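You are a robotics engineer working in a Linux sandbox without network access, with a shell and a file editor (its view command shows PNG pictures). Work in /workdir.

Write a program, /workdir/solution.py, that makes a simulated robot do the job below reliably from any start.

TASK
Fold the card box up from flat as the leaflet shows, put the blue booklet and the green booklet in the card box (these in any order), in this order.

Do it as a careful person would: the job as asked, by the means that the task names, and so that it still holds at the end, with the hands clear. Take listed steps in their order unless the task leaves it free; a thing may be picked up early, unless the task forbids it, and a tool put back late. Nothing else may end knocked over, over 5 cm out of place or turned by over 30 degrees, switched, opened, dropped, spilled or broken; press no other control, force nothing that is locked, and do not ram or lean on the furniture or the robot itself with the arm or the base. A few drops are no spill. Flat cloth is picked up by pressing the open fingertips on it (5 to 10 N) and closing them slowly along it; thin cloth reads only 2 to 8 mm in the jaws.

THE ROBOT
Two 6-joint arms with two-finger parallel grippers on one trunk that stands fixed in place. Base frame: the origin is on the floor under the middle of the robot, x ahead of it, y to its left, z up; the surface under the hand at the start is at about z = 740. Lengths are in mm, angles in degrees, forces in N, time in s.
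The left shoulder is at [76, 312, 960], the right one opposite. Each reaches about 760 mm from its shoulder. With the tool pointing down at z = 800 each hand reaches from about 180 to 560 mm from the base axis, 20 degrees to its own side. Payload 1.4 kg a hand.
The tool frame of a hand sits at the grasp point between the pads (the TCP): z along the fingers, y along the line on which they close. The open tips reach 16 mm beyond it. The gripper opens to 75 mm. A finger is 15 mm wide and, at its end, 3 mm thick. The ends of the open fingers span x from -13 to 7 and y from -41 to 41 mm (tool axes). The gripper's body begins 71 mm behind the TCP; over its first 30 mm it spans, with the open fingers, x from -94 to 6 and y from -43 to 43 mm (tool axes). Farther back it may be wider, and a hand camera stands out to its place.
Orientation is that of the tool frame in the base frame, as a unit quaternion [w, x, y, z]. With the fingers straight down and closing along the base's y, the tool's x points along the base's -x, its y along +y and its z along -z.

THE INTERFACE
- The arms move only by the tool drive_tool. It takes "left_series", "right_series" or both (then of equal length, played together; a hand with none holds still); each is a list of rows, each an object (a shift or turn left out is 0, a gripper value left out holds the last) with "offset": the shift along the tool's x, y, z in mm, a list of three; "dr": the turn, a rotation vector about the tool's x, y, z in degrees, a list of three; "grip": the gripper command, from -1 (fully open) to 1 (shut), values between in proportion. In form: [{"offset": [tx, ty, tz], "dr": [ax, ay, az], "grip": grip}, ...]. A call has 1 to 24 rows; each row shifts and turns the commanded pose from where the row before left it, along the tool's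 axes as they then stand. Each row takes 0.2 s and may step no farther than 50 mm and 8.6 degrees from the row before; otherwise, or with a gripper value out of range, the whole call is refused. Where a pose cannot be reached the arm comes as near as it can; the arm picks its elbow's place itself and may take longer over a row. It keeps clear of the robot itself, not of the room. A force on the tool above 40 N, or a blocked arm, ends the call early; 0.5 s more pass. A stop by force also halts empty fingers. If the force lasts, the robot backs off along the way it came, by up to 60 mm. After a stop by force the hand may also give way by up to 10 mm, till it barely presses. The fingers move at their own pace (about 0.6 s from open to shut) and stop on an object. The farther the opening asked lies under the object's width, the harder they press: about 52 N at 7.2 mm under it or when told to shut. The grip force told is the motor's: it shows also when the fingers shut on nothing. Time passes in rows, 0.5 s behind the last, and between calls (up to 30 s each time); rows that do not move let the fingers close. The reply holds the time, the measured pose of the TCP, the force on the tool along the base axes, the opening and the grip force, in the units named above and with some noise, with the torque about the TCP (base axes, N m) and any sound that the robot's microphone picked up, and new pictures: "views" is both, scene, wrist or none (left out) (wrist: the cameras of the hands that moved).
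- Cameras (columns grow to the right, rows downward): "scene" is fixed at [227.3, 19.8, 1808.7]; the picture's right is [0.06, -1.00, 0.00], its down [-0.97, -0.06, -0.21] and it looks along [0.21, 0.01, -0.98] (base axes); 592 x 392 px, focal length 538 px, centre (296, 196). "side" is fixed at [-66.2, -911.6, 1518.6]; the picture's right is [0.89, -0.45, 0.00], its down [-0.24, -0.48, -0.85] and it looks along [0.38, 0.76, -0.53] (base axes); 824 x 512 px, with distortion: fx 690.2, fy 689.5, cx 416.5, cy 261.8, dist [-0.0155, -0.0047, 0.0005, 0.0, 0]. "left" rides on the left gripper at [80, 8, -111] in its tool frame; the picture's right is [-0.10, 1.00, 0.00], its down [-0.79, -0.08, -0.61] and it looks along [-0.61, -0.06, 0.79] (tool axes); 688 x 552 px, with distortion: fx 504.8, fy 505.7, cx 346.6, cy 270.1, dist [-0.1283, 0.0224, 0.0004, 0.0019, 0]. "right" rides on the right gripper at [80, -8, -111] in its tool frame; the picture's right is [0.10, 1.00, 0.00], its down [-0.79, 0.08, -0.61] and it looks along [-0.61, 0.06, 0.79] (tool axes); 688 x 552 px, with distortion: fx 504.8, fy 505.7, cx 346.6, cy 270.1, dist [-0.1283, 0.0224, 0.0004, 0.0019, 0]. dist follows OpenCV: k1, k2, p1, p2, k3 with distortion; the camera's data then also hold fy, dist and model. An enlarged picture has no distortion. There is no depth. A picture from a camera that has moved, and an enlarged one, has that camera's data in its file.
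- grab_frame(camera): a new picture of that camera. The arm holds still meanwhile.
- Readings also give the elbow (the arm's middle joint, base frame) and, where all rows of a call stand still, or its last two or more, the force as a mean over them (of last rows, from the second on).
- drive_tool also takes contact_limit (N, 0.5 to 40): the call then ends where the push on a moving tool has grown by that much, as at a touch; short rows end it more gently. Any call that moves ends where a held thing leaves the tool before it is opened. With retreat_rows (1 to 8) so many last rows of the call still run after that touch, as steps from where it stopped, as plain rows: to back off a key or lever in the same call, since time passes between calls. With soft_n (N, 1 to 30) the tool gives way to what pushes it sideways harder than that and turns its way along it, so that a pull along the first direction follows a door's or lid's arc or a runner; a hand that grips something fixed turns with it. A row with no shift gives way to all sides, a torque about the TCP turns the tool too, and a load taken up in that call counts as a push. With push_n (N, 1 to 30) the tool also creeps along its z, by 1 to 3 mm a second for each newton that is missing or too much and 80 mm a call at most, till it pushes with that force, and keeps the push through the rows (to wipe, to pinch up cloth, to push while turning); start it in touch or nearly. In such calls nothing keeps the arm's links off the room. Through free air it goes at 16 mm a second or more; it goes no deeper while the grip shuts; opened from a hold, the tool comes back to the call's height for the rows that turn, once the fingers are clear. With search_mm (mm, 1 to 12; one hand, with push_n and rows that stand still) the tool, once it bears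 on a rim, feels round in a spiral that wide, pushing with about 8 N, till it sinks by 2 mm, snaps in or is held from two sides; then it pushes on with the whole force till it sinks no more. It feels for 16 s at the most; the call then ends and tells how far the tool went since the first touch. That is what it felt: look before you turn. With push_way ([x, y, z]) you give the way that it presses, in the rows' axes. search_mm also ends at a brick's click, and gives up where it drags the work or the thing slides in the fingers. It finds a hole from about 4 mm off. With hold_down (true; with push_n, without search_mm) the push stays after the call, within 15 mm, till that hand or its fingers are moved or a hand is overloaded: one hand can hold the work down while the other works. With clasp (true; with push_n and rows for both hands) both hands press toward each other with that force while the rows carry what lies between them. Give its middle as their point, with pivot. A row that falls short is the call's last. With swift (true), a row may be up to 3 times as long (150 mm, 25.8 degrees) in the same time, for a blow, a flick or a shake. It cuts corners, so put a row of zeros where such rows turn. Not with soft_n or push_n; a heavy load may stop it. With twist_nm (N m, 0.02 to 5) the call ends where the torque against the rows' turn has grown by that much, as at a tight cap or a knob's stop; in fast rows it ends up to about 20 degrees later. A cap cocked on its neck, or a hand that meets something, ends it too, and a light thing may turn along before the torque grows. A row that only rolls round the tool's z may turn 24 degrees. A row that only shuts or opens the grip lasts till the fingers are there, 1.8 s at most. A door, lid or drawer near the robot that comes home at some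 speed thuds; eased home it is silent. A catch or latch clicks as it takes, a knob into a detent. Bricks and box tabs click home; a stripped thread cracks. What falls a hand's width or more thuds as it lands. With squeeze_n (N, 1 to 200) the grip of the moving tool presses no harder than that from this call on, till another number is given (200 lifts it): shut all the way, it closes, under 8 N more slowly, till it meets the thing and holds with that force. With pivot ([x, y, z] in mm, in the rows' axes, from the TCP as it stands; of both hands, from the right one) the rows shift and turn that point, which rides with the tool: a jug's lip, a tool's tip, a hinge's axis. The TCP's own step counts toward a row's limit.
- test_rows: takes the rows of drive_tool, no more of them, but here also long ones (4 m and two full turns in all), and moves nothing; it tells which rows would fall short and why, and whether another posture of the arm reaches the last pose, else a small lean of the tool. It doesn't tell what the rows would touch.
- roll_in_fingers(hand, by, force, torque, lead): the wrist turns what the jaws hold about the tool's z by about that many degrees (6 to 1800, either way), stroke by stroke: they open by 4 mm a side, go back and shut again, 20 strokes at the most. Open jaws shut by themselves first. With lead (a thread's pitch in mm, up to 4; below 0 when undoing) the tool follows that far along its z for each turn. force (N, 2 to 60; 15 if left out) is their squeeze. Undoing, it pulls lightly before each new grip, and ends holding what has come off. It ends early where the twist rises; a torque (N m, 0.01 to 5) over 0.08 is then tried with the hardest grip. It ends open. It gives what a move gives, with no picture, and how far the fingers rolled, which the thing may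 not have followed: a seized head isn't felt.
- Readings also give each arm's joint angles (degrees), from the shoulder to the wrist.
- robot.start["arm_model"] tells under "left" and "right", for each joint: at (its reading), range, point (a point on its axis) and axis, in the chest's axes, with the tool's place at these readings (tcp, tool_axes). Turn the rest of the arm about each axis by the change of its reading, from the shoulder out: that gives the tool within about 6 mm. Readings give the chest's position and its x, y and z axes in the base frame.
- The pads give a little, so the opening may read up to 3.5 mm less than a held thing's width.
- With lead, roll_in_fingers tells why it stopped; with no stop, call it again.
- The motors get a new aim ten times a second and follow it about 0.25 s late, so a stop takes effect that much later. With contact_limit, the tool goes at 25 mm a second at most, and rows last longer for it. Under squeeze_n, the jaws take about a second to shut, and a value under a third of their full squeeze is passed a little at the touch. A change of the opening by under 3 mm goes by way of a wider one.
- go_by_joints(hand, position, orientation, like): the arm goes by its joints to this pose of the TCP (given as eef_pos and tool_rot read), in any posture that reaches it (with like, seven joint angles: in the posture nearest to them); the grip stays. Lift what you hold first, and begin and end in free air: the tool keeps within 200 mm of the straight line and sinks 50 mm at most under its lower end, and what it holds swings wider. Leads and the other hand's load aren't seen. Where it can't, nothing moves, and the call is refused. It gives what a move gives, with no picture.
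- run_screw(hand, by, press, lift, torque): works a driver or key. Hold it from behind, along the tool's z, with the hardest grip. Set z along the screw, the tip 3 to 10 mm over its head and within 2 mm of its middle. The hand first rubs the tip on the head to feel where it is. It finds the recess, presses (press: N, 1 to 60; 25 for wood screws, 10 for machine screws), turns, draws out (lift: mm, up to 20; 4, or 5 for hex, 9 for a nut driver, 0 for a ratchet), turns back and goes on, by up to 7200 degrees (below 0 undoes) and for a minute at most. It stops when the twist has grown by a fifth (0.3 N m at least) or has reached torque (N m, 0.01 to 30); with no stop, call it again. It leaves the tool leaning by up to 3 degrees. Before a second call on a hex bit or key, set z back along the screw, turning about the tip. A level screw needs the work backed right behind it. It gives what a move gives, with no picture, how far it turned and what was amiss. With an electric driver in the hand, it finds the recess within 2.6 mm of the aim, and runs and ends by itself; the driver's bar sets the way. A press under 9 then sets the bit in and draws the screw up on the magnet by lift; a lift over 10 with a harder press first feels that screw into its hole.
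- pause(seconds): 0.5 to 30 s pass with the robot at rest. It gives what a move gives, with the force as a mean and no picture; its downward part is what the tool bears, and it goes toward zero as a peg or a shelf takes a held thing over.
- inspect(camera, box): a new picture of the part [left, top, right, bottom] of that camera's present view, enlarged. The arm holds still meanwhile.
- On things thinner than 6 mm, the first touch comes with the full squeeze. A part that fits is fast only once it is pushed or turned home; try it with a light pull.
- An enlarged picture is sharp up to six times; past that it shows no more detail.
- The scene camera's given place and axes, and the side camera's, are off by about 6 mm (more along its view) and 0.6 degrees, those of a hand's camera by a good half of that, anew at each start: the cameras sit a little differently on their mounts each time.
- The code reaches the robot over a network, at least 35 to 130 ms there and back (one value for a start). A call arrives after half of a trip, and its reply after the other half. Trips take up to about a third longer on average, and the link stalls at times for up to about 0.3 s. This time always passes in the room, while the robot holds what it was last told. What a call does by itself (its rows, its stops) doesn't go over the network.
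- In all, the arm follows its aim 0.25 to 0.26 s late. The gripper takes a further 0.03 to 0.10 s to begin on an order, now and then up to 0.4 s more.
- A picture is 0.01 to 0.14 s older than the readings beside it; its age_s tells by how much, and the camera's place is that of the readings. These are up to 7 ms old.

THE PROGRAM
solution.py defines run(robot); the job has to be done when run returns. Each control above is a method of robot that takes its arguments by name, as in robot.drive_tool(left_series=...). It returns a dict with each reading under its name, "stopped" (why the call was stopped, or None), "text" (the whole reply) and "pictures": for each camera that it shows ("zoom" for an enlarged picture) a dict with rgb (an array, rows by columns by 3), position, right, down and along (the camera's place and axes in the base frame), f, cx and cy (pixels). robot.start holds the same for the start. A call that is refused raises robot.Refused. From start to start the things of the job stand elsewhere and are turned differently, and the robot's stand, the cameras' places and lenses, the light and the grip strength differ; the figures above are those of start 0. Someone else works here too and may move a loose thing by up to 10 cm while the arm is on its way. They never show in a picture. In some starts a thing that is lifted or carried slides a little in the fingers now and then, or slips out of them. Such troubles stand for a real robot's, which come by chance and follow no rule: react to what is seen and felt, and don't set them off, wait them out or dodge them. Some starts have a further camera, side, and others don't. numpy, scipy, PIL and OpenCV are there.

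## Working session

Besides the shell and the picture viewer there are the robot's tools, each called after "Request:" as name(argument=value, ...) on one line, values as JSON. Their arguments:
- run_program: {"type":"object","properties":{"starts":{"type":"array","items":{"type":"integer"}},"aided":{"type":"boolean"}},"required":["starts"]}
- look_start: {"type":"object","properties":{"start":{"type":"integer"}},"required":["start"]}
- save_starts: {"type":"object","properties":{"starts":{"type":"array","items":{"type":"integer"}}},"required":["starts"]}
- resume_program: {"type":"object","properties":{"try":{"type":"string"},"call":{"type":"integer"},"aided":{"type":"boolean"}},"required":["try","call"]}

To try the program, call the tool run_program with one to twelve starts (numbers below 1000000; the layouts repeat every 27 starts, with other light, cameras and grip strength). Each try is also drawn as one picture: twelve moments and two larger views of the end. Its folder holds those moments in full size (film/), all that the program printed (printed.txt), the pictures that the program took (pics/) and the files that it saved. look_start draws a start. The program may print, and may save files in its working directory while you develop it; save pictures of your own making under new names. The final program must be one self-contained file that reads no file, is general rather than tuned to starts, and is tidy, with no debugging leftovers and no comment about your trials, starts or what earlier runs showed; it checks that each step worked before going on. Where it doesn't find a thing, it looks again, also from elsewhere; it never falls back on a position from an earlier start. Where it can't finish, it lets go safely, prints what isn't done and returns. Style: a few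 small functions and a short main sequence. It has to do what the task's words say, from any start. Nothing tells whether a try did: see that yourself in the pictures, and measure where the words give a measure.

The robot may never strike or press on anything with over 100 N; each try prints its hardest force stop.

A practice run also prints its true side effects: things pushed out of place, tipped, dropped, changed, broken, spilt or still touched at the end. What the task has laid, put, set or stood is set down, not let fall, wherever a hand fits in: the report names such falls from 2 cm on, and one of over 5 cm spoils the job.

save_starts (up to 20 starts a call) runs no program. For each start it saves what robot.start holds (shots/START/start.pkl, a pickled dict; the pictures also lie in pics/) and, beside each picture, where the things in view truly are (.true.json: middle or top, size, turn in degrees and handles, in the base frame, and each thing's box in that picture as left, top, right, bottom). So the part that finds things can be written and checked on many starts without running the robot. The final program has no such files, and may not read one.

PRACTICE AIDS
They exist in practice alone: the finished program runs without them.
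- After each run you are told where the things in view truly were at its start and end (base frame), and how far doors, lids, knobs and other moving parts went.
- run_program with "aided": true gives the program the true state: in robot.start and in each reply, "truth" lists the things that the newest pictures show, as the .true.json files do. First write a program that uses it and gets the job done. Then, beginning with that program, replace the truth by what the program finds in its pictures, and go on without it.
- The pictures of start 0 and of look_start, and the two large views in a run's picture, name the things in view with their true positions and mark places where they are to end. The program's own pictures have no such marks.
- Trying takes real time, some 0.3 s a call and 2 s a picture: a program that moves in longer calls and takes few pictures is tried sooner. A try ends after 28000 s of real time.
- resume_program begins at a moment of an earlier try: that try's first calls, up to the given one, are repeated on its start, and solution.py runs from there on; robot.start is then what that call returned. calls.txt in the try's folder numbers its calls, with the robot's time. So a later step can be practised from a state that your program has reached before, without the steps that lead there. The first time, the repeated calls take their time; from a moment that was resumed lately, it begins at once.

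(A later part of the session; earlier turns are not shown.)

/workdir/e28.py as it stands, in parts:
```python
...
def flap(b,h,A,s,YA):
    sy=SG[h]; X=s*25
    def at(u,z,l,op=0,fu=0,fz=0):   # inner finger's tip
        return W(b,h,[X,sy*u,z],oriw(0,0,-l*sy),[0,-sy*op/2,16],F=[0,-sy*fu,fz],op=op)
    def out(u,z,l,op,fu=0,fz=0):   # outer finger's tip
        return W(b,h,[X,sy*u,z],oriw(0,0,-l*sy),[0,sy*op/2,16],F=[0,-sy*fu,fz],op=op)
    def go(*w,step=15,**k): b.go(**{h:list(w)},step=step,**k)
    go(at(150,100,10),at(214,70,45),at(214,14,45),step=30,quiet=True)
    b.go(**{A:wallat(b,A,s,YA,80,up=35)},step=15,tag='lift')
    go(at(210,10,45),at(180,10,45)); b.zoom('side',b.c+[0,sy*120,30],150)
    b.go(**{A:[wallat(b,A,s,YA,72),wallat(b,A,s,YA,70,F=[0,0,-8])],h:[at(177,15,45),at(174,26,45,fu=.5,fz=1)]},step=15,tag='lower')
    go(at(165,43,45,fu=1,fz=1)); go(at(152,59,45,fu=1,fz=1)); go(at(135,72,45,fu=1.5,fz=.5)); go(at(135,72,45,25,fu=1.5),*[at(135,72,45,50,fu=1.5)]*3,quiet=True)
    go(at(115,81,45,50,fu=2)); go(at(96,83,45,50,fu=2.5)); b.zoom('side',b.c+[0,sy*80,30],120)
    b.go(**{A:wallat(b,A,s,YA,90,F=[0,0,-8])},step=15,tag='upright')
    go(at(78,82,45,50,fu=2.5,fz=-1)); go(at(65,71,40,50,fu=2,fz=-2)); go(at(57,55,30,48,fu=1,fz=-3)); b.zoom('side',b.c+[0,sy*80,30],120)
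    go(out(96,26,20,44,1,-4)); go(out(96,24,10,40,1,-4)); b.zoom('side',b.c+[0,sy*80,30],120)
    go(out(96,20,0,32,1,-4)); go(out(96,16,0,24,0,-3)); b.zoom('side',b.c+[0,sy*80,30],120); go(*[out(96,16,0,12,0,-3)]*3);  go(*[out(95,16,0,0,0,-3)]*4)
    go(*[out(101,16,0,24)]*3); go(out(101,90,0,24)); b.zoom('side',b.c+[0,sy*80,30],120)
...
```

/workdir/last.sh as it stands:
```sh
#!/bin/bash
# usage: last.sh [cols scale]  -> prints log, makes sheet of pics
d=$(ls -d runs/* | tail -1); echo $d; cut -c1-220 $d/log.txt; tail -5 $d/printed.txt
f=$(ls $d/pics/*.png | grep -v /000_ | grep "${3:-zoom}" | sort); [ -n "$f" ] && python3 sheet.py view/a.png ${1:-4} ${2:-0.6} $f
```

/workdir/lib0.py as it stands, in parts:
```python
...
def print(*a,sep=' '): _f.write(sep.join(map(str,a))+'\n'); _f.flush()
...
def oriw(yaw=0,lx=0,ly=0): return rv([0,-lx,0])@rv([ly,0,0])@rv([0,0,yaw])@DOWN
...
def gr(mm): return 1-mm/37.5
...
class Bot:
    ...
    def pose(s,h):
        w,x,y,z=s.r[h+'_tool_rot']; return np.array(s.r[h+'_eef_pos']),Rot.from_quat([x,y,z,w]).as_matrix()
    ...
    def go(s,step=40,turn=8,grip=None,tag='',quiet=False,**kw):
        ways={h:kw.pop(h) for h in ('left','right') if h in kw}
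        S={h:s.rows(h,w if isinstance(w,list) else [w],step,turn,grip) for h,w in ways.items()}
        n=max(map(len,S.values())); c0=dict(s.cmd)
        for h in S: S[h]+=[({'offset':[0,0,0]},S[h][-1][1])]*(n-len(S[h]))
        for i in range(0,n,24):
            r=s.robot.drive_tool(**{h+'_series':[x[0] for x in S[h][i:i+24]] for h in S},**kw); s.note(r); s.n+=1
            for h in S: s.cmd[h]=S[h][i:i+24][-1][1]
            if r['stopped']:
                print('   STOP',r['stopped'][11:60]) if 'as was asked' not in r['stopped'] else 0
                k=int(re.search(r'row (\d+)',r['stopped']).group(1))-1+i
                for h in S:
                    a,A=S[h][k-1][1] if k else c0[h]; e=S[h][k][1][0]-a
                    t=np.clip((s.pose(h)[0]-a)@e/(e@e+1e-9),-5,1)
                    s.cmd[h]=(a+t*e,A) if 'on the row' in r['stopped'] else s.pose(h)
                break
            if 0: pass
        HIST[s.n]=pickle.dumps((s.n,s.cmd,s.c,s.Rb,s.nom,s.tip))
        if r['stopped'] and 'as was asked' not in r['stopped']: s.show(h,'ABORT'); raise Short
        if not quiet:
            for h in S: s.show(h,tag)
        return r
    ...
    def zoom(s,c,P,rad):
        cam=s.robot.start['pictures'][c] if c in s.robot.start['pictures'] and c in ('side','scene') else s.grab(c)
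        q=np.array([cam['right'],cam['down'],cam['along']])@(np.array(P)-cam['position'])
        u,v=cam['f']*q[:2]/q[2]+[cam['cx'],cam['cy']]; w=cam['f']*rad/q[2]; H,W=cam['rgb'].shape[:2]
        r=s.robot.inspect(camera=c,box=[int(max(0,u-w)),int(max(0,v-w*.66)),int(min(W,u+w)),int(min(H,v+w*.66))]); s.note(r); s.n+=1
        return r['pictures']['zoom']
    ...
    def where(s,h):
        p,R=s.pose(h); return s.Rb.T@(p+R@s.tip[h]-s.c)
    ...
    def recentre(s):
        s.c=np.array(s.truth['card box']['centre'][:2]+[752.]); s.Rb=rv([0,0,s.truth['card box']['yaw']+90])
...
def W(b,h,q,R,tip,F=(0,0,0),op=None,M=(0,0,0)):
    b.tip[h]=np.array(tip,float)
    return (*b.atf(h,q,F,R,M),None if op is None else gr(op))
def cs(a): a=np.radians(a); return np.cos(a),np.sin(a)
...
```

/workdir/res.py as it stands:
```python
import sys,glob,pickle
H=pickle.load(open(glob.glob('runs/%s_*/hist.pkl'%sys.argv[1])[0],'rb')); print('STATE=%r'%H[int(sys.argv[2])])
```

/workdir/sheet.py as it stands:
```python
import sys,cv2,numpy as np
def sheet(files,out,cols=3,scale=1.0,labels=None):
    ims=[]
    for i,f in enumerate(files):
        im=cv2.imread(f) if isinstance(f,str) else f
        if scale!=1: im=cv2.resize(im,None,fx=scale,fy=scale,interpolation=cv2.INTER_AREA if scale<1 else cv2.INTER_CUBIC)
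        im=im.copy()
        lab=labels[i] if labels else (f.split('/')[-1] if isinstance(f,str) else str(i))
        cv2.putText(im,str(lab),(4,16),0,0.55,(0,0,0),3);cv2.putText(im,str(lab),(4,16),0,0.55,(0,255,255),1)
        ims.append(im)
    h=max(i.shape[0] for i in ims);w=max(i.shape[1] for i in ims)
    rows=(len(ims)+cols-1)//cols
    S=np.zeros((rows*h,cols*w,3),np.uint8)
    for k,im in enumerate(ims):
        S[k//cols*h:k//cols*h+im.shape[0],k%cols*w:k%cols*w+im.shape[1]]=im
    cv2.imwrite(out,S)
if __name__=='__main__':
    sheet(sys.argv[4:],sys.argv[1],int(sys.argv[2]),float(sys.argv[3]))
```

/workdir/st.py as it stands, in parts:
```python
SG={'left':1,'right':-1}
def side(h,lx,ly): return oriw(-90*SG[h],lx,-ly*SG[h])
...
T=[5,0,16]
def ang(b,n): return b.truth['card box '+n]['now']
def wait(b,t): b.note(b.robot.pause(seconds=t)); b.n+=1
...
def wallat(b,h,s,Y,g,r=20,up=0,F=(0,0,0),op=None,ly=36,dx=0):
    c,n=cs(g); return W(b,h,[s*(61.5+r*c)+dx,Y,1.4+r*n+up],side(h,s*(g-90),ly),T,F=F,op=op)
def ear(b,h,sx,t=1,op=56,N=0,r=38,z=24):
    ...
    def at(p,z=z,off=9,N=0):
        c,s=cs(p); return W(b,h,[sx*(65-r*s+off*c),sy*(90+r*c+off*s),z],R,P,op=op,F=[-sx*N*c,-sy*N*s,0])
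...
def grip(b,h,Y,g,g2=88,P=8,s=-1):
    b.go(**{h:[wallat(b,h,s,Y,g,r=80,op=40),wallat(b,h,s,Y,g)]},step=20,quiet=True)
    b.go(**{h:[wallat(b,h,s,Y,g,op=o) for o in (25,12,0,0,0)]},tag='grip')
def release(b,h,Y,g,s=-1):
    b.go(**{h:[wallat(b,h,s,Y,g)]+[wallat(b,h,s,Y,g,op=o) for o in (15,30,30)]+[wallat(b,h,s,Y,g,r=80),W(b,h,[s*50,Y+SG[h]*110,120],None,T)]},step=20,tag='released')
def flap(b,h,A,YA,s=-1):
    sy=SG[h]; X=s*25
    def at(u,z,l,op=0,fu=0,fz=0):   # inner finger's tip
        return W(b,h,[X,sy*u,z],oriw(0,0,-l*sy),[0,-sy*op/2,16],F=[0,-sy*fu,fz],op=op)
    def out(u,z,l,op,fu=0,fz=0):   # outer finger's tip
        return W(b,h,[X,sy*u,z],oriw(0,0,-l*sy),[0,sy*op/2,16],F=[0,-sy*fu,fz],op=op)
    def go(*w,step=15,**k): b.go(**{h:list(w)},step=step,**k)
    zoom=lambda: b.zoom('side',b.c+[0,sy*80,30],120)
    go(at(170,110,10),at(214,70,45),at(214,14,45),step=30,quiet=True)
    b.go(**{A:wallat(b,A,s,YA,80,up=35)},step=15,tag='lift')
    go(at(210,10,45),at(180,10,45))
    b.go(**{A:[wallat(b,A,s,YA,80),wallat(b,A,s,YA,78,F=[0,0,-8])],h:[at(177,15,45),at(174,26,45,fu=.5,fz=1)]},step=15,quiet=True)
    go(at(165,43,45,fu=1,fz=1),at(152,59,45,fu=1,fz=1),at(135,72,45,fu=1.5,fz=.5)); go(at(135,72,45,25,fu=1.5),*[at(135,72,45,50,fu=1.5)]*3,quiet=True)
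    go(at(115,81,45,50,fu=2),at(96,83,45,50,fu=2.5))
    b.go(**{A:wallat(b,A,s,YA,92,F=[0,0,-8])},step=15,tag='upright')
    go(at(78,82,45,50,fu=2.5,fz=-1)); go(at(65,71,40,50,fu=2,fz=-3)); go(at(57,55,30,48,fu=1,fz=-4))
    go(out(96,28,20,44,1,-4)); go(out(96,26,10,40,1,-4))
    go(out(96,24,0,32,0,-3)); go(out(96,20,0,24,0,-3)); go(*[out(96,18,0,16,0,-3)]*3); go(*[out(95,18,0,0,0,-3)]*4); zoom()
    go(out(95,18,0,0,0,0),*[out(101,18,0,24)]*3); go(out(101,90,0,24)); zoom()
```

```bash
cd /workdir
python3 - <<'E'
s=open('st.py').read()
i=s.index("    go(at(78,82,45,50,fu=2.5,fz=-1))")
s=s[:i]+'''    go(at(78,82,45,50,fu=2.5,fz=-1)); go(at(65,71,43,50,fu=2,fz=-3))
    go(out(96,33,45,42,3,-4),out(96,33,45,34,3,-6),quiet=True); go(*[out(96,33,45,27,3,-9)]*2); go(*[out(96,30,45,24,3,-12)]*2); wait(b,2)
    go(out(96,30,40,30,2,-8),out(96,30,30,40,2,-5),out(96,28,20,42,2,-4),out(96,26,10,38,1,-4))
    for z,op in ((24,30),(20,22),(18,16),(18,11),(18,0)):
        r=b.go(**{h:[out(96,z,0,op,0,-3)]*3},step=15)
        if 'click' in r['text']: break
    go(out(96,18,0,24,0,0),*[out(100,18,0,24)]*3); go(out(100,90,0,24))
'''
s=s.replace("b.go(**{A:wallat(b,A,s,YA,92,F=[0,0,-8])}","b.go(**{A:wallat(b,A,s,YA,90,F=[0,0,-8])}")
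s=s.replace("def flap(b,h,A,YA,s=-1):","def flap(b,h,A,YA,s=-1,g=80):").replace("wallat(b,A,s,YA,80,up=35)","wallat(b,A,s,YA,g,up=35)").replace("[wallat(b,A,s,YA,80),wallat(b,A,s,YA,78,F=[0,0,-8])]","[wallat(b,A,s,YA,g),wallat(b,A,s,YA,g,F=[0,0,-8])]")
s=s.replace("    go(at(115,81,45,50,fu=2),at(96,83,45,50,fu=2.5))\n","    go(at(115,81,45,50,fu=2),at(96,83,45,50,fu=2.5)); b.recentre(); YA=b.where(A)[1]\n")
open('st.py','w').write(s)
s=open('lib0.py').read()
s=s.replace("s.cmd[h]=(a+t*e,A) if 'on the row' in r['stopped'] else s.pose(h)","s.cmd[h]=S[h][k][1] if 'left the tool' in r['stopped'] else (a+t*e,A) if 'on the row' in r['stopped'] else s.pose(h)")
s=s.replace("if r['stopped'] and 'as was asked' not in r['stopped']: s.show","if r['stopped'] and 'as was asked' not in r['stopped'] and 'left the tool' not in r['stopped']: s.show")
open('lib0.py','w').write(s)
E
cat > e35.py <<'E'
def main(robot):
    b=Bot(robot); b.recentre(); ear(b,'left',-1); b.recentre()
    flap(b,'left','right',b.where('right')[1])
    if ang(b,'left outer wall')<80: return
    b.go(left=W(b,'left',[-30,170,120],side('left',0,30),T),quiet=True); b.recentre()
    release(b,'right',b.where('right')[1],88); b.recentre(); grip(b,'left',32,ang(b,'front wall')); b.go(left=[wallat(b,'left',-1,32,88,F=[0,0,-8])],step=15,tag='anchor'); b.recentre()
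    ear(b,'right',1,N=3.5,r=40,z=20); ear(b,'right',-1); b.recentre()
    flap(b,'right','left',b.where('left')[1],g=88); b.recentre()
    b.go(right=W(b,'right',[-30,-170,120],side('right',0,30),T),quiet=True)
    release(b,'left',b.where('left')[1],90); b.zoom('side',b.c+[0,0,20],170)
E
grep -n "^4[3-5] " runs/052*/calls.txt | cut -c1-60; python3 res.py 052 44 > state.py; cat lib0.py state.py st.py e35.py > solution.py
```

```text
43:43 82.9 s pause
44:44 85.1 s drive_tool
45:45 87.6 s drive_tool
```

Request:
resume_program(try="052_start2", call=44, aided=true)

```text
start 2: the program ran to its end; ended at 131 s after 27 calls; force stops 0; side effects: order box front is still touched; picture: runs/054_start2/film.png
truly, at the start (base frame, mm): card box middle [416.0, 18.0, 753.0], turned -90.0 degrees; blue booklet middle [472.0, 320.0, 763.0], turned -59.0 degrees; card box inside top [420.0, 18.0, 755.0], turned -90.0 degrees; green booklet middle [397.0, -329.0, 762.0], turned 54.0 degrees; card box right front ear middle [332.0, -100.0, 753.0], turned to 0.0 degrees (shut 90.0, open 0.0); card box left front ear middle [331.0, 134.0, 753.0], turned to 0.0 degrees (shut 90.0, open 0.0); card box right outer wall middle [417.0, -100.0, 753.0], turned to 0.0 degrees (shut 90.0, open 0.0); card box right wall top middle [417.0, -127.0, 753.0], turned to 0.0 degrees (shut 90.0, open 0.0); card box front wall middle [330.0, 17.0, 753.0], turned to -0.0 degrees (shut 90.0, open 0.0); card box left outer wall middle [415.0, 135.0, 753.0], turned to 0.0 degrees (shut 90.0, open 0.0); card box left wall top middle [415.0, 163.0, 753.0], turned to 0.0 degrees (shut 90.0, open 0.0); card box right inner wall middle [417.0, -154.0, 753.0], turned to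 0.0 degrees (shut 90.0, open 0.0); card box left inner wall middle [415.0, 189.0, 753.0], turned to 0.0 degrees (shut 90.0, open 0.0); blue work board middle [406.0, 18.0, 746.0], turned -90.0 degrees; card box right back ear middle [501.0, -99.0, 753.0], turned to 0.0 degrees (shut 90.0, open 0.0); card box left back ear middle [500.0, 135.0, 753.0], turned to 0.0 degrees (shut 90.0, open 0.0)
truly, at the end (base frame, mm): card box middle [400.0, 26.0, 753.0], turned -82.0 degrees; blue booklet middle [472.0, 320.0, 763.0], turned -59.0 degrees; card box inside top [404.0, 27.0, 755.0], turned -82.0 degrees; green booklet middle [397.0, -330.0, 762.0], turned 54.0 degrees; card box front wall middle [338.0, 17.0, 778.0], turned to 87.3 degrees (shut 90.0, open 0.0); card box left inner wall middle [385.0, 124.0, 807.0], turned to 46.4 degrees (shut 90.0, open 0.0); card box left wall top middle [382.0, 146.0, 795.0], turned to 57.9 degrees (shut 90.0, open 0.0); card box left front ear middle [351.0, 111.0, 778.0], turned to 86.8 degrees (shut 90.0, open 0.0); card box right front ear middle [355.0, -99.0, 776.0], turned to -0.0 degrees (shut 90.0, open 0.0); blue work board middle [406.0, 18.0, 746.0], turned -90.0 degrees; card box left outer wall middle [384.0, 133.0, 773.0], turned to 52.0 degrees (shut 90.0, open 0.0); card box left back ear middle [422.0, 121.0, 778.0], turned to 88.0 degrees (shut 90.0, open 0.0); card box right outer wall middle [417.0, -90.0, 754.0], turned to 0.9 degrees (shut 90.0, open 0.0); card box back wall middle [462.0, 35.0, 778.0], turned to 86.8 degrees (shut 90.0, open 0.0); card box right wall top middle [421.0, -117.0, 754.0], turned to 0.1 degrees (shut 90.0, open 0.0); card box right back ear middle [485.0, -79.0, 776.0],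 turned to -12.1 degrees (shut 90.0, open 0.0)
truly, parts that move: card box right front ear turns from 90 (shut) to 0 (open) degrees: 0 at the start, -0.1 to 0 on the way, -0 at the end; card box left front ear turns from 90 (shut) to 0 (open) degrees: 0 at the start, 0 to 156.8 on the way, 86.8 at the end; card box right outer wall turns from 90 (shut) to 0 (open) degrees: 0 at the start, 0 to 2 on the way, 0.9 at the end; card box right wall top turns from 90 (shut) to 0 (open) degrees: 0 at the start, 0 to 0.1 on the way, 0.1 at the end; card box front wall turns from 90 (shut) to 0 (open) degrees: -0 at the start, -0 to 87.4 on the way, 87.3 at the end; card box left outer wall turns from 90 (shut) to 0 (open) degrees: 0 at the start, -0.2 to 90.6 on the way, 52 at the end; card box left wall top turns from 90 (shut) to 0 (open) degrees: 0 at the start, 0 to 99.6 on the way, 57.9 at the end; card box right inner wall turns from 90 (shut) to 0 (open) degrees: 0 at the start, 0 to 0 on the way, 0 at the end
```

```bash
cd /workdir && ./last.sh 2 0.8 | sed -E 's/ (lbe|rbe|lfe|rfe)=-?[0-9]+//g' | cut -c1-130
```

```text
runs/054_start2
46 ear l [-62 68 22] e [-3 6 1] F [0 2 2] op 56  fw=85 bw=86 box 0 0 1 y6 t0
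47 pinch l [-59 65 23] e [1 3 1] F [0 1 0] op 15  fw=85 bw=86 box 1 0 1 y6 t0
49 rest l [-51 64 78] e [-2 2 -2] F [0 0 -1] op 45  fw=85 bw=86 box 1 0 1 y6 t0
51 lift r [-64 -37 55] e [1 -3 -1] F [-1 -1 1] op 2  fw=64 bw=86 row=1 box 3 -3 19 y7 t13
52  l [-25 181 9] e [0 1 -1] F [1 0 -1] op 0  fw=64 bw=86 row=1 box 3 -3 19 y7 t13
54  l [-23 136 72] e [2 6 -4] F [1 2 -1] op 0  fw=76 bw=86 low=50 row=1 lwt=7 liw=6 box 7 -1 3 y8 t1
56  l [-25 94 85] e [0 3 -2] F [2 3 0] op 50  fw=76 bw=86 low=83 row=1 lwt=5 liw=4 box 7 -2 3 y8 t1
57 upright r [-65 -32 24] e [14 21 26] F [-3 0 10] op 2  fw=87 bw=86 low=85 lwt=4 liw=4 box 0 1 1 y8 t0
58  l [-28 79 83] e [-4 4 0] F [0 4 1] op 50  fw=87 bw=86 low=90 lwt=14 liw=11 box 0 1 1 y8 t0
59  l [-29 66 73] e [-2 0 9] F [-2 2 2] op 50  fw=87 bw=86 low=90 lwt=37 liw=13 box 0 1 1 y8 t0
61  l [-27 96 29] e [6 -8 18] F [-1 1 4] op 27  fw=87 bw=86 low=90 lwt=95 liw=4 box 0 0 1 y8 t0
62  l [-27 95 28] e [11 -14 28] F [-1 1 9] op 24  fw=87 bw=86 low=90 lwt=99 liw=9 box 0 0 1 y8 t0
64  l [-25 92 29] e [0 -2 10] F [-2 1 3] op 38  fw=87 bw=86 low=90 lwt=99 liw=14 box 0 0 1 y8 t0
65  l [-25 92 29] e [1 -5 11] F [0 0 5] op 30  fw=87 bw=86 low=90 lwt=99 liw=33 box 0 0 1 y8 t0
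66  l [-23 93 23] e [3 -4 9] F [0 0 4] op 20  fw=87 bw=86 low=90 lwt=99 liw=57 box 0 0 1 y8 t0
67  l [-23 92 23] e [3 -5 11] F [1 0 6] op 18  fw=87 bw=86 low=89 lwt=90 liw=70 box 0 0 1 y8 t0
68  l [-23 90 24] e [3 -7 12] F [-1 0 5] op 15  fw=87 bw=86 low=90 lwt=80 liw=85 box 0 0 1 y8 t0
69  l [-23 86 24] e [5 -11 11] F [0 -1 5] op 14  fw=87 bw=86 low=89 lwt=76 liw=91 box 0 0 1 y8 t0
70  l [-23 94 21] e [2 -5 3] F [0 -1 1] op 24  fw=87 bw=86 low=87 lwt=82 liw=73 box 0 0 1 y8 t0
71  l [-26 101 88] e [-1 0 -2] F [4 -2 -1] op 24  fw=87 bw=86 low=52 lwt=57 liw=46 box 0 1 1 y8 t0ls: cannot access 'runs/054_start2/pics/*.png': No such file or directory
```

```bash
cd /workdir
python3 - <<'E'
s=open('st.py').read()
i=s.index("    for z,op in ((24,30)")
s=s[:i]+'''    lock(b,h)
def lock(b,h,X=-25):
    sy=SG[h]
    def out(u,z,l,op,fu=0,fz=0): return W(b,h,[X,sy*u,z],oriw(0,0,-l*sy),[0,sy*op/2,16],F=[0,-sy*fu,fz],op=op)
    def go(*w,step=15,**k): return b.go(**{h:list(w)},step=step,**k)
    go(out(96,20,0,31,0,-3),out(96,4,0,27,0,-6),out(96,4,0,27,0,-8))
    for op in (20,16,11,0):
        r=go(*[out(95,5,0,op,0,-1)]*3)
        if 'click' in r['text']: break
    go(*[out(96,5,0,o) for o in (6,10,14,18,24)],out(100,8,0,24)); go(out(100,90,0,24))
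'''
open('st.py','w').write(s)
s=open('e35.py').read()
s=s.replace("""b.recentre(); ear(b,'left',-1); b.recentre()
    flap(b,'left','right',b.where('right')[1])""","lock(b,'left')")
open('e36.py','w').write(s)
E
python3 res.py 054 64 > state.py; cat lib0.py state.py st.py e36.py > solution.py
```

```text
(no output)
```

Request:
resume_program(try="054_start2", call=64, aided=true)

```text
start 2: the program ran to its end; ended at 133 s after 7 calls; force stops 0; side effects: order box front is still touched; picture: runs/055_start2/film.png
truly, at the start (base frame, mm): card box middle [416.0, 18.0, 753.0], turned -90.0 degrees; blue booklet middle [472.0, 320.0, 763.0], turned -59.0 degrees; card box inside top [420.0, 18.0, 755.0], turned -90.0 degrees; green booklet middle [397.0, -329.0, 762.0], turned 54.0 degrees; card box right front ear middle [332.0, -100.0, 753.0], turned to 0.0 degrees (shut 90.0, open 0.0); card box left front ear middle [331.0, 134.0, 753.0], turned to 0.0 degrees (shut 90.0, open 0.0); card box right outer wall middle [417.0, -100.0, 753.0], turned to 0.0 degrees (shut 90.0, open 0.0); card box right wall top middle [417.0, -127.0, 753.0], turned to 0.0 degrees (shut 90.0, open 0.0); card box front wall middle [330.0, 17.0, 753.0], turned to -0.0 degrees (shut 90.0, open 0.0); card box left outer wall middle [415.0, 135.0, 753.0], turned to 0.0 degrees (shut 90.0, open 0.0); card box left wall top middle [415.0, 163.0, 753.0], turned to 0.0 degrees (shut 90.0, open 0.0); card box right inner wall middle [417.0, -154.0, 753.0], turned to 0.0 degrees (shut 90.0, open 0.0); card box left inner wall middle [415.0, 189.0, 753.0], turned to 0.0 degrees (shut 90.0, open 0.0); blue work board middle [406.0, 18.0, 746.0], turned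 -90.0 degrees; card box right back ear middle [501.0, -99.0, 753.0], turned to 0.0 degrees (shut 90.0, open 0.0); card box left back ear middle [500.0, 135.0, 753.0], turned to 0.0 degrees (shut 90.0, open 0.0)
truly, at the end (base frame, mm): card box middle [404.0, 30.0, 756.0], turned -81.0 degrees; blue booklet middle [472.0, 320.0, 763.0], turned -59.0 degrees; card box inside top [408.0, 31.0, 758.0], turned -81.0 degrees; green booklet middle [397.0, -330.0, 762.0], turned 54.0 degrees; card box front wall middle [342.0, 20.0, 781.0], turned to 86.0 degrees (shut 90.0, open 0.0); card box left inner wall middle [390.0, 125.0, 807.0], turned to 59.3 degrees (shut 90.0, open 0.0); card box left wall top middle [387.0, 150.0, 800.0], turned to 57.5 degrees (shut 90.0, open 0.0); blue work board middle [406.0, 18.0, 746.0], turned -90.0 degrees; card box right front ear middle [359.0, -95.0, 777.0], turned to -0.0 degrees (shut 90.0, open 0.0); card box left front ear middle [355.0, 115.0, 783.0], turned to 86.8 degrees (shut 90.0, open 0.0); card box left outer wall middle [388.0, 137.0, 778.0], turned to 51.9 degrees (shut 90.0, open 0.0); card box left back ear middle [427.0, 125.0, 782.0], turned to 88.1 degrees (shut 90.0, open 0.0); card box right outer wall middle [421.0, -86.0, 754.0], turned to 1.3 degrees (shut 90.0, open 0.0); card box back wall middle [467.0, 39.0, 780.0], turned to 86.4 degrees (shut 90.0, open 0.0); card box right wall top middle [426.0, -113.0, 754.0], turned to 0.1 degrees (shut 90.0, open 0.0); card box right inner wall middle [430.0, -140.0, 754.0], turned to 0.0 degrees (shut 90.0, open 0.0)
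truly, parts that move: card box right front ear turns from 90 (shut) to 0 (open) degrees: 0 at the start, -0.1 to 0 on the way, -0 at the end; card box left front ear turns from 90 (shut) to 0 (open) degrees: 0 at the start, 0 to 156.8 on the way, 86.8 at the end; card box right outer wall turns from 90 (shut) to 0 (open) degrees: 0 at the start, 0 to 2 on the way, 1.3 at the end; card box right wall top turns from 90 (shut) to 0 (open) degrees: 0 at the start, 0 to 0.1 on the way, 0.1 at the end; card box front wall turns from 90 (shut) to 0 (open) degrees: -0 at the start, -0 to 87.3 on the way, 86 at the end; card box left outer wall turns from 90 (shut) to 0 (open) degrees: 0 at the start, 0 to 90.6 on the way, 51.9 at the end; card box left wall top turns from 90 (shut) to 0 (open) degrees: 0 at the start, 0 to 99.4 on the way, 57.5 at the end; card box right inner wall turns from 90 (shut) to 0 (open) degrees: 0 at the start, 0 to 0 on the way, 0 at the end
```

```bash
cd /workdir && ./last.sh 2 0.8 | sed -E 's/ (lbe|lfe)=-?[0-9]+//g' | cut -c1-150
```

```text
runs/055_start2
   STOP row 5 (left hand): the held thing left the tool; 
65  l [-22 93 9] e [6 -6 21] F [0 0 1] op 27  lwt=88 liw=69 low=88 fw=87 bw=86 rbe=-12 box 1 1 2 y8 t0
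66  l [-22 93 13] e [3 -2 10] F [3 0 -3] op 19  lwt=80 liw=86 low=88 fw=86 bw=86 rbe=-12 box 2 2 3 y8 t1
67  l [-22 93 18] e [4 -2 15] F [0 0 -1] op 16  lwt=74 liw=96 low=88 fw=86 bw=86 rbe=-12 box 3 2 3 y8 t1
   STOP row 3 (left hand): the held thing left the tool; 
68  l [-21 93 17] e [4 -1 14] F [-4 3 1] op 14  lwt=70 liw=107 low=89 fw=86 bw=86 rbe=-12 box 3 2 3 y8 t1
69  l [-21 89 18] e [5 -5 14] F [2 -2 0] op 8  lwt=68 liw=111 low=90 fw=86 bw=86 rbe=-12 box 3 2 3 y8 t1
70  l [-20 95 21] e [5 -4 13] F [2 0 -1] op 24  lwt=73 liw=83 low=87 fw=86 bw=86 rbe=-12 box 4 3 3 y8 t1
71  l [-22 101 102] e [2 1 12] F [0 0 -2] op 24  lwt=57 liw=59 low=51 fw=86 bw=86 rbe=-12 box 4 5 4 y9 t1ls: cannot access 'runs/055_start2/pics/*.png': No such file or directory
```

```bash
cd /workdir
cat > e37.py <<'E'
def main(robot):
    b=Bot(robot); h='left'; sy=1; X=-25; b.only='zzz'
    def out(u,z,l,op,fu=0,fz=0): return W(b,h,[X,sy*u,z],oriw(0,0,-l*sy),[0,sy*op/2,16],F=[0,-sy*fu,fz])
    def tab(t):
        a=np.cumsum([ang(b,h+n) for n in (' outer wall',' wall top',' inner wall')]); c,s=cs(a); L=np.array([48,6.9,49.2])
        print(t,'op %.1f f %.0f'%(b.r[h+'_opening'],b.r[h+'_finger_force']),np.diff(a,prepend=0),'tab %.1f %.1f'%(93.2+L@c,1.4+L@s),b.where(h).round(),'lean %.1f'%np.degrees(np.arcsin((b.Rb.T@b.pose(h)[1][:,2])[1])))
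    def go(*w,step=15,**k): b.go(**{h:list(w)},step=step,quiet=True,**k); tab('move')
    def jaw(op,**k): b.go(**{h:[(*b.cmd[h],gr(op))]*5},quiet=True,**k); tab('jaw %d %s'%(op,k))
    jaw(30); go(out(96,20,0,30,0,-3),out(96,6,0,30,0,-5)); jaw(25); go(out(95,7,0,14,0,-1))
    for n in (4,8,12,18,26,18,10,5,2): jaw(0,squeeze_n=n); wait(b,1)
    jaw(0,squeeze_n=30)
    for l in (-5,-10,0): go(out(95,7,l,9,0,-2))
    jaw(0,squeeze_n=3); jaw(20,squeeze_n=200)
E
python3 res.py 054 64 > state.py; cat lib0.py state.py st.py e37.py > solution.py
```

```text
(no output)
```

Request:
resume_program(try="054_start2", call=64, aided=true)

```text
start 2: the program ran to its end; ended at 164 s after 28 calls; force stops 0; side effects: order box front is still touched; picture: runs/056_start2/film.png
truly, at the start (base frame, mm): card box middle [416.0, 18.0, 753.0], turned -90.0 degrees; blue booklet middle [472.0, 320.0, 763.0], turned -59.0 degrees; card box inside top [420.0, 18.0, 755.0], turned -90.0 degrees; green booklet middle [397.0, -329.0, 762.0], turned 54.0 degrees; card box right front ear middle [332.0, -100.0, 753.0], turned to 0.0 degrees (shut 90.0, open 0.0); card box left front ear middle [331.0, 134.0, 753.0], turned to 0.0 degrees (shut 90.0, open 0.0); card box right outer wall middle [417.0, -100.0, 753.0], turned to 0.0 degrees (shut 90.0, open 0.0); card box right wall top middle [417.0, -127.0, 753.0], turned to 0.0 degrees (shut 90.0, open 0.0); card box front wall middle [330.0, 17.0, 753.0], turned to -0.0 degrees (shut 90.0, open 0.0); card box left outer wall middle [415.0, 135.0, 753.0], turned to 0.0 degrees (shut 90.0, open 0.0); card box left wall top middle [415.0, 163.0, 753.0], turned to 0.0 degrees (shut 90.0, open 0.0); card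 box right inner wall middle [417.0, -154.0, 753.0], turned to 0.0 degrees (shut 90.0, open 0.0); card box left inner wall middle [415.0, 189.0, 753.0], turned to 0.0 degrees (shut 90.0, open 0.0); blue work board middle [406.0, 18.0, 746.0], turned -90.0 degrees; card box right back ear middle [501.0, -99.0, 753.0], turned to 0.0 degrees (shut 90.0, open 0.0); card box left back ear middle [500.0, 135.0, 753.0], turned to 0.0 degrees (shut 90.0, open 0.0)
truly, at the end (base frame, mm): card box middle [404.0, 25.0, 755.0], turned -81.0 degrees; blue booklet middle [472.0, 320.0, 763.0], turned -59.0 degrees; card box inside top [408.0, 25.0, 756.0], turned -81.0 degrees; green booklet middle [397.0, -330.0, 762.0], turned 54.0 degrees; card box left front ear middle [355.0, 108.0, 780.0], turned to 89.5 degrees (shut 90.0, open 0.0); card box left inner wall middle [391.0, 110.0, 783.0], turned to 108.4 degrees (shut 90.0, open 0.0); card box left outer wall middle [390.0, 117.0, 780.0], turned to 89.7 degrees (shut 90.0, open 0.0); card box left wall top middle [391.0, 113.0, 805.0], turned to 69.9 degrees (shut 90.0, open 0.0); card box front wall middle [342.0, 15.0, 779.0], turned to 86.5 degrees (shut 90.0, open 0.0); card box left back ear middle [426.0, 119.0, 780.0], turned to 89.5 degrees (shut 90.0, open 0.0); card box right front ear middle [359.0, -101.0, 776.0], turned to -0.0 degrees (shut 90.0, open 0.0); blue work board middle [406.0, 18.0, 746.0], turned -90.0 degrees; card box right outer wall middle [421.0, -92.0, 754.0], turned to 1.1 degrees (shut 90.0, open 0.0); card box back wall middle [466.0, 34.0, 779.0], turned to 86.8 degrees (shut 90.0, open 0.0); card box right wall top middle [425.0, -119.0, 754.0], turned to 0.1 degrees (shut 90.0,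 open 0.0); card box right back ear middle [489.0, -81.0, 776.0], turned to -12.1 degrees (shut 90.0, open 0.0)
truly, parts that move: card box right front ear turns from 90 (shut) to 0 (open) degrees: 0 at the start, -0.1 to 0 on the way, -0 at the end; card box left front ear turns from 90 (shut) to 0 (open) degrees: 0 at the start, 0 to 90 on the way, 89.5 at the end; card box right outer wall turns from 90 (shut) to 0 (open) degrees: 0 at the start, 0 to 2 on the way, 1.1 at the end; card box right wall top turns from 90 (shut) to 0 (open) degrees: 0 at the start, 0 to 0.1 on the way, 0.1 at the end; card box front wall turns from 90 (shut) to 0 (open) degrees: -0 at the start, -0 to 87.3 on the way, 86.5 at the end; card box left outer wall turns from 90 (shut) to 0 (open) degrees: 0 at the start, 0 to 90.5 on the way, 89.7 at the end; card box left wall top turns from 90 (shut) to 0 (open) degrees: 0 at the start, 0 to 99.5 on the way, 69.9 at the end; card box right inner wall turns from 90 (shut) to 0 (open) degrees: 0 at the start, 0 to 0 on the way, 0 at the end
```

```bash
cd /workdir && ./last.sh 2 0.8 | cut -c1-150
```

```text
runs/056_start2
jaw 30 {} op 30.2 f 3 [90.5 99.5 25.4] tab 45.9 19.7 [-26 95 28] lean -10.9
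   STOP row 4 (left hand): the held thing left the tool; 
move op 30.2 f 2 [90.4 98.9 52.3] tab 62.7 5.0 [-24 94 14] lean -1.3
jaw 25 {} op 24.1 f 2 [89 97.8 60.5] tab 68.2 3.2 [-24 95 15] lean -1.3
move op 23.0 f 2 [88.6 97.6 59.2] tab 67.0 3.9 [-22 90 21] lean -1.7
jaw 0 {'squeeze_n': 4} op 19.7 f 3 [88.7 92 69.2] tab 70.5 3.1 [-22 91 22] lean -1.7
jaw 0 {'squeeze_n': 8} op 19.6 f 8 [88.6 91.8 69.5] tab 70.6 3.1 [-22 91 22] lean -1.7
jaw 0 {'squeeze_n': 12} op 19.6 f 9 [88.6 91.8 69.6] tab 70.6 3.1 [-22 91 22] lean -1.8
jaw 0 {'squeeze_n': 18} op 18.8 f 15 [88.6 88.8 74.1] tab 71.9 3.0 [-22 91 22] lean -2.0
jaw 0 {'squeeze_n': 26} op 13.3 f 21 [89.5 72.7 99] tab 79.5 2.9 [-22 93 23] lean -1.6
jaw 0 {'squeeze_n': 18} op 8.9 f 20 [89.9 70.8 109.3] tab 86.8 2.5 [-22 95 22] lean -1.3
jaw 0 {'squeeze_n': 10} op 9.0 f 11 [89.9 71.1 109] tab 86.8 2.4 [-22 95 22] lean -1.2
jaw 0 {'squeeze_n': 5} op 9.3 f 6 [89.9 71.1 108.9] tab 86.7 2.4 [-22 95 22] lean -1.2
jaw 0 {'squeeze_n': 2} op 9.3 f 6 [89.9 71.2 108.9] tab 86.8 2.4 [-22 95 22] lean -1.2
jaw 0 {'squeeze_n': 30} op 8.9 f 28 [89.9 71.3 108.9] tab 86.8 2.4 [-22 95 22] lean -1.2
move op 9.0 f 28 [90.5 74.6 105.7] tab 86.8 2.0 [-22 93 23] lean 2.8
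move op 9.9 f 32 [90.5 77.7 102.7] tab 86.8 1.6 [-18 91 26] lean 6.6
move op 8.7 f 28 [89.9 71.6 108.5] tab 86.7 2.4 [-21 90 22] lean -1.2
jaw 0 {'squeeze_n': 3} op 9.3 f 5 [89.9 71.7 108.4] tab 86.7 2.4 [-21 91 22] lean -1.2
jaw 20 {'squeeze_n': 200} op 20.5 f 0 [89.7 69.9 108.4] tab 85.3 2.6 [-22 92 22] lean -1.2ls: cannot access 'runs/056_start2/pics/*.png': No such file or directory
```

```bash
cd /workdir
python3 - <<'E'
s=open('lib0.py').read()
s=s.replace("S[h][k][1] if 'left the tool' in r['stopped'] else ","s.pose(h) if 'left the tool' in r['stopped'] else ")
open('lib0.py','w').write(s)
s=open('st.py').read()
i=s.index("def lock(")
s=s[:i]+'''def lock(b,h,X=-25):
    sy=SG[h]
    def mid(u,z,l,op=None,fz=0): return W(b,h,[X,sy*u,z],oriw(0,0,-l*sy),[0,0,0],F=[0,0,fz],op=op)
    def tab(t):
        a=np.cumsum([ang(b,h+n) for n in (' outer wall',' wall top',' inner wall')]); c,s=cs(a); L=np.array([48,6.9,49.2])
        print(b.n,t,'op %.1f f %.0f'%(b.r[h+'_opening'],b.r[h+'_finger_force']),np.diff(a,prepend=0),'tab %.1f %.1f'%(93.2+L@c,1.4+L@s),b.where(h).round(),'lean %.1f'%np.degrees(np.arcsin((b.Rb.T@b.pose(h)[1][:,2])[1])))
    def go(*w,step=15,**k):
        r=b.go(**{h:list(w)},step=step,quiet=True,**k)
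        if r['stopped']: b.go(**{h:w[-1]},step=step,quiet=True)
        tab('move'); return 'click' in r['text']
    def jaw(op,n=5,**k): r=b.go(**{h:[(*b.cmd[h],gr(op))]*n},quiet=True,**k); tab('jaw %d %s'%(op,k)); return 'click' in r['text']
    go(mid(81,36,0,31,-3),mid(83,26,-2,26,-5)); go(mid(87,26,-2,None,-3))
    ok=jaw(0,8,squeeze_n=32)
    for l in (-8,-14,-20):
        if ok: break
        ok=go(mid(90,b.where(h)[2],l,None,-10))
    jaw(22,squeeze_n=200); go(mid(88,35,0),mid(88,100,0))
'''
open('st.py','w').write(s)
E
python3 res.py 054 64 > state.py; cat lib0.py state.py st.py e36.py > solution.py
```

```text
(no output)
```

Request:
resume_program(try="054_start2", call=64, aided=true)

```text
start 2: the program ran to its end; ended at 218 s after 52 calls; force stops 0; side effects: none; picture: runs/057_start2/film.png
truly, at the start (base frame, mm): card box middle [416.0, 18.0, 753.0], turned -90.0 degrees; blue booklet middle [472.0, 320.0, 763.0], turned -59.0 degrees; card box inside top [420.0, 18.0, 755.0], turned -90.0 degrees; green booklet middle [397.0, -329.0, 762.0], turned 54.0 degrees; card box right front ear middle [332.0, -100.0, 753.0], turned to 0.0 degrees (shut 90.0, open 0.0); card box left front ear middle [331.0, 134.0, 753.0], turned to 0.0 degrees (shut 90.0, open 0.0); card box right outer wall middle [417.0, -100.0, 753.0], turned to 0.0 degrees (shut 90.0, open 0.0); card box right wall top middle [417.0, -127.0, 753.0], turned to 0.0 degrees (shut 90.0, open 0.0); card box front wall middle [330.0, 17.0, 753.0], turned to -0.0 degrees (shut 90.0, open 0.0); card box left outer wall middle [415.0, 135.0, 753.0], turned to 0.0 degrees (shut 90.0, open 0.0); card box left wall top middle [415.0, 163.0, 753.0], turned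 to 0.0 degrees (shut 90.0, open 0.0); card box right inner wall middle [417.0, -154.0, 753.0], turned to 0.0 degrees (shut 90.0, open 0.0); card box left inner wall middle [415.0, 189.0, 753.0], turned to 0.0 degrees (shut 90.0, open 0.0); blue work board middle [406.0, 18.0, 746.0], turned -90.0 degrees; card box right back ear middle [501.0, -99.0, 753.0], turned to 0.0 degrees (shut 90.0, open 0.0); card box left back ear middle [500.0, 135.0, 753.0], turned to 0.0 degrees (shut 90.0, open 0.0)
truly, at the end (base frame, mm): card box middle [428.0, 11.0, 753.0], turned -81.0 degrees; blue booklet middle [472.0, 320.0, 763.0], turned -59.0 degrees; card box inside top [432.0, 12.0, 755.0], turned -81.0 degrees; green booklet middle [397.0, -330.0, 762.0], turned 54.0 degrees; card box right wall top middle [442.0, -78.0, 802.0], turned to 77.9 degrees (shut 90.0, open 0.0); card box right front ear middle [406.0, -83.0, 779.0], turned to 89.5 degrees (shut 90.0, open 0.0); card box right outer wall middle [443.0, -81.0, 778.0], turned to 89.5 degrees (shut 90.0, open 0.0); card box right inner wall middle [442.0, -74.0, 779.0], turned to 101.0 degrees (shut 90.0, open 0.0); card box left wall top middle [413.0, 101.0, 802.0], turned to 80.3 degrees (shut 90.0, open 0.0); card box left front ear middle [377.0, 94.0, 779.0], turned to 89.5 degrees (shut 90.0, open 0.0); card box right back ear middle [478.0, -72.0, 778.0], turned to 89.5 degrees (shut 90.0, open 0.0); card box left outer wall middle [413.0, 104.0, 778.0], turned to 89.4 degrees (shut 90.0, open 0.0); card box left inner wall middle [414.0, 97.0, 779.0], turned to 98.7 degrees (shut 90.0, open 0.0); card box left back ear middle [449.0, 106.0, 778.0], turned to 89.5 degrees (shut 90.0, open 0.0); card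 box front wall middle [365.0, 1.0, 778.0], turned to 84.2 degrees (shut 90.0, open 0.0); card box back wall middle [490.0, 21.0, 778.0], turned to 87.0 degrees (shut 90.0, open 0.0)
truly, parts that move: card box right front ear turns from 90 (shut) to 0 (open) degrees: 0 at the start, -0.1 to 159.6 on the way, 89.5 at the end; card box left front ear turns from 90 (shut) to 0 (open) degrees: 0 at the start, 0 to 90.1 on the way, 89.5 at the end; card box right outer wall turns from 90 (shut) to 0 (open) degrees: 0 at the start, 0 to 90.6 on the way, 89.5 at the end; card box right wall top turns from 90 (shut) to 0 (open) degrees: 0 at the start, 0 to 98.6 on the way, 77.9 at the end; card box front wall turns from 90 (shut) to 0 (open) degrees: -0 at the start, -0 to 89.1 on the way, 84.2 at the end; card box left outer wall turns from 90 (shut) to 0 (open) degrees: 0 at the start, 0 to 90.6 on the way, 89.4 at the end; card box left wall top turns from 90 (shut) to 0 (open) degrees: 0 at the start, 0 to 99.4 on the way, 80.3 at the end; card box right inner wall turns from 90 (shut) to 0 (open) degrees: 0 at the start, 0 to 109.7 on the way, 101 at the end
```

```bash
cd /workdir && ./last.sh 2 0.8 | sed -E 's/ (lbe|lfe|low|lwt|liw)=-?[0-9]+//g' | cut -c1-150
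```

```text
runs/057_start2
65 move op 18.5 f 11 [90.5 76.4 90.1] tab 75.0 3.0 [-24 82 27] lean 1.1
66 move op 26.2 f 1 [88.3 85 76.8] tab 71.0 3.9 [-23 82 24] lean 1.1
67 jaw 0 {'squeeze_n': 32} op 8.8 f 35 [90.5 71.3 108.9] tab 86.8 2.4 [-24 87 24] lean 1.8
68 move op 10.1 f 30 [90.6 75 105.3] tab 86.8 1.9 [-23 86 23] lean 5.0
   NOTE heard: click, click
69 move op 13.7 f 33 [90.6 80.1 100.4] tab 86.8 1.3 [-22 85 22] lean 10.1
70 jaw 22 {'squeeze_n': 200} op 21.5 f 0 [89.5 80.2 98.9] tab 85.6 1.4 [-22 86 21] lean 11.9
71 move op 21.9 f 0 [89.5 80.2 98.9] tab 85.6 1.4 [-25 89 98] lean 0.5
73 released r [-52 -142 117] e [-2 0 -3] F [-3 1 0] op 30  fw=83 bw=86 rbe=-12 box -1 1 1 y9 t0
75 grip l [-64 33 22] e [0 1 1] F [0 0 1] op 2  fw=83 bw=86 rbe=-12 box 0 0 2 y9 t0
76 anchor l [-63 34 21] e [23 -22 23] F [0 0 8] op 2  fw=87 bw=86 rbe=-12 box 1 0 1 y9 t0
78 e15 r [46 -125 18] e [11 2 1] F [6 2 0] op 56  fw=87 bw=87 rbe=36 box -1 -1 1 y9 t0
79 e45 r [28 -114 20] e [6 -2 0] F [7 1 -1] op 56  fw=87 bw=87 rbe=65 box -1 -1 1 y9 t0
80 ear r [59 -68 22] e [0 -6 0] F [-6 -3 2] op 56  fw=87 bw=87 rbe=135 box -1 -1 1 y9 t0
81 pinch r [56 -66 21] e [-3 -4 -1] F [-1 0 0] op 15  fw=87 bw=87 rbe=160 box -1 0 1 y9 t0
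83 rest r [49 -65 76] e [0 -3 -4] F [-3 -1 -1] op 45  fw=87 bw=87 rbe=90 box -1 0 1 y9 t0
85 ear r [-60 -66 24] e [1 -4 2] F [0 -1 0] op 56  fw=87 rfe=133 bw=87 rbe=90 box 0 0 1 y9 t0
86 pinch r [-59 -64 24] e [1 -1 2] F [0 -1 0] op 15  fw=87 rfe=159 bw=87 rbe=90 box 0 0 1 y9 t0
88 rest r [-51 -64 77] e [-1 -2 -3] F [1 1 0] op 45  fw=87 rfe=88 bw=87 rbe=90 box 0 0 1 y9 t0
90 lift l [-65 37 53] e [-3 3 -3] F [1 -1 -1] op 2  fw=83 rfe=88 bw=87 rbe=90 box -3 4 27 y10 t5
91  r [-26 -181 8] e [-1 -1 -2] F [3 -1 -1] op 0  fw=83 rfe=88 bw=87 rbe=90 box -3 4 27 y9 t5
93  r [-24 -136 71] e [2 -7 -5] F [1 -2 -2] op 0  fw=87 rfe=88 row=52 bw=87 rwt=8 rbe=90 riw=6 box 2 2 1 y9 t0
95  r [-25 -94 83] e [2 -5 -4] F [3 -1 -1] op 50  fw=87 rfe=89 row=87 bw=87 rwt=5 rbe=90 riw=4 box 2 2 1 y9 t0
96 upright l [-63 35 20] e [21 -22 22] F [-2 -1 8] op 2  fw=89 rfe=89 row=87 bw=87 rwt=5 rbe=90 riw=4 box 0 0 2 y9 t0
97  r [-27 -82 81] e [1 -10 -1] F [-3 -4 0] op 49  fw=89 rfe=90 row=90 bw=87 rwt=13 rbe=90 riw=10 box 1 1 1 y9 t0
98  r [-27 -69 71] e [1 -5 9] F [0 -3 4] op 50  fw=89 rfe=90 row=90 bw=87 rwt=42 rbe=90 riw=12 box 1 1 1 y9 t0
   STOP row 3 (right hand): the held thing left the tool;
100  r [-25 -93 37] e [0 0 0] F [1 0 2] op 27  fw=88 rfe=89 row=89 bw=87 rwt=79 rbe=90 riw=2 box 2 2 2 y9 t0
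   STOP row 5 (right hand): the held thing left the tool;
101  r [-25 -93 33] e [0 0 0] F [-4 -1 3] op 28  fw=88 rfe=89 row=89 bw=87 rwt=91 rbe=89 riw=10 box 3 2 2 y9 t0
103  r [-26 -93 18] e [1 1 1] F [-4 -2 3] op 41  fw=88 rfe=89 row=88 bw=87 rwt=98 rbe=89 riw=32 box 3 3 2 y9 t0
   STOP row 2 (right hand): the held thing left the tool;
105 move op 40.5 f 0 [88.5 96.7 55.7] tab 63.7 5.8 [-24 -82 24] lean -1.2
106 move op 27.1 f 6 [88.9 94.2 65.7] tab 69.4 3.1 [-24 -83 22] lean -1.2
107 jaw 0 {'squeeze_n': 32} op 8.6 f 32 [90.5 70.5 109.7] tab 86.9 2.4 [-24 -88 20] lean -2.0
108 move op 9.5 f 31 [90.5 72.1 108] tab 86.7 2.3 [-22 -87 19] lean -4.5
109 move op 12.4 f 32 [90.6 72.5 107.7] tab 86.8 2.2 [-19 -85 20] lean -8.0
110 move op 16.3 f 33 [90.6 72.5 107.7] tab 86.8 2.2 [-18 -85 20] lean -13.1
111 jaw 22 {'squeeze_n': 200} op 22.3 f 0 [89.8 73.4 106.8] tab 86.8 2.2 [-19 -86 22] lean -18.4
112 move op 22.4 f 0 [89.5 76.8 102.1] tab 85.5 1.9 [-27 -90 96] lean -0.6
114 released l [-37 127 134] e [13 -11 13] F [-4 -2 0] op 30  fw=84 rfe=89 row=89 bw=87 rwt=77 rbe=89 riw=101 box 18 -23 1 y9 t0
```

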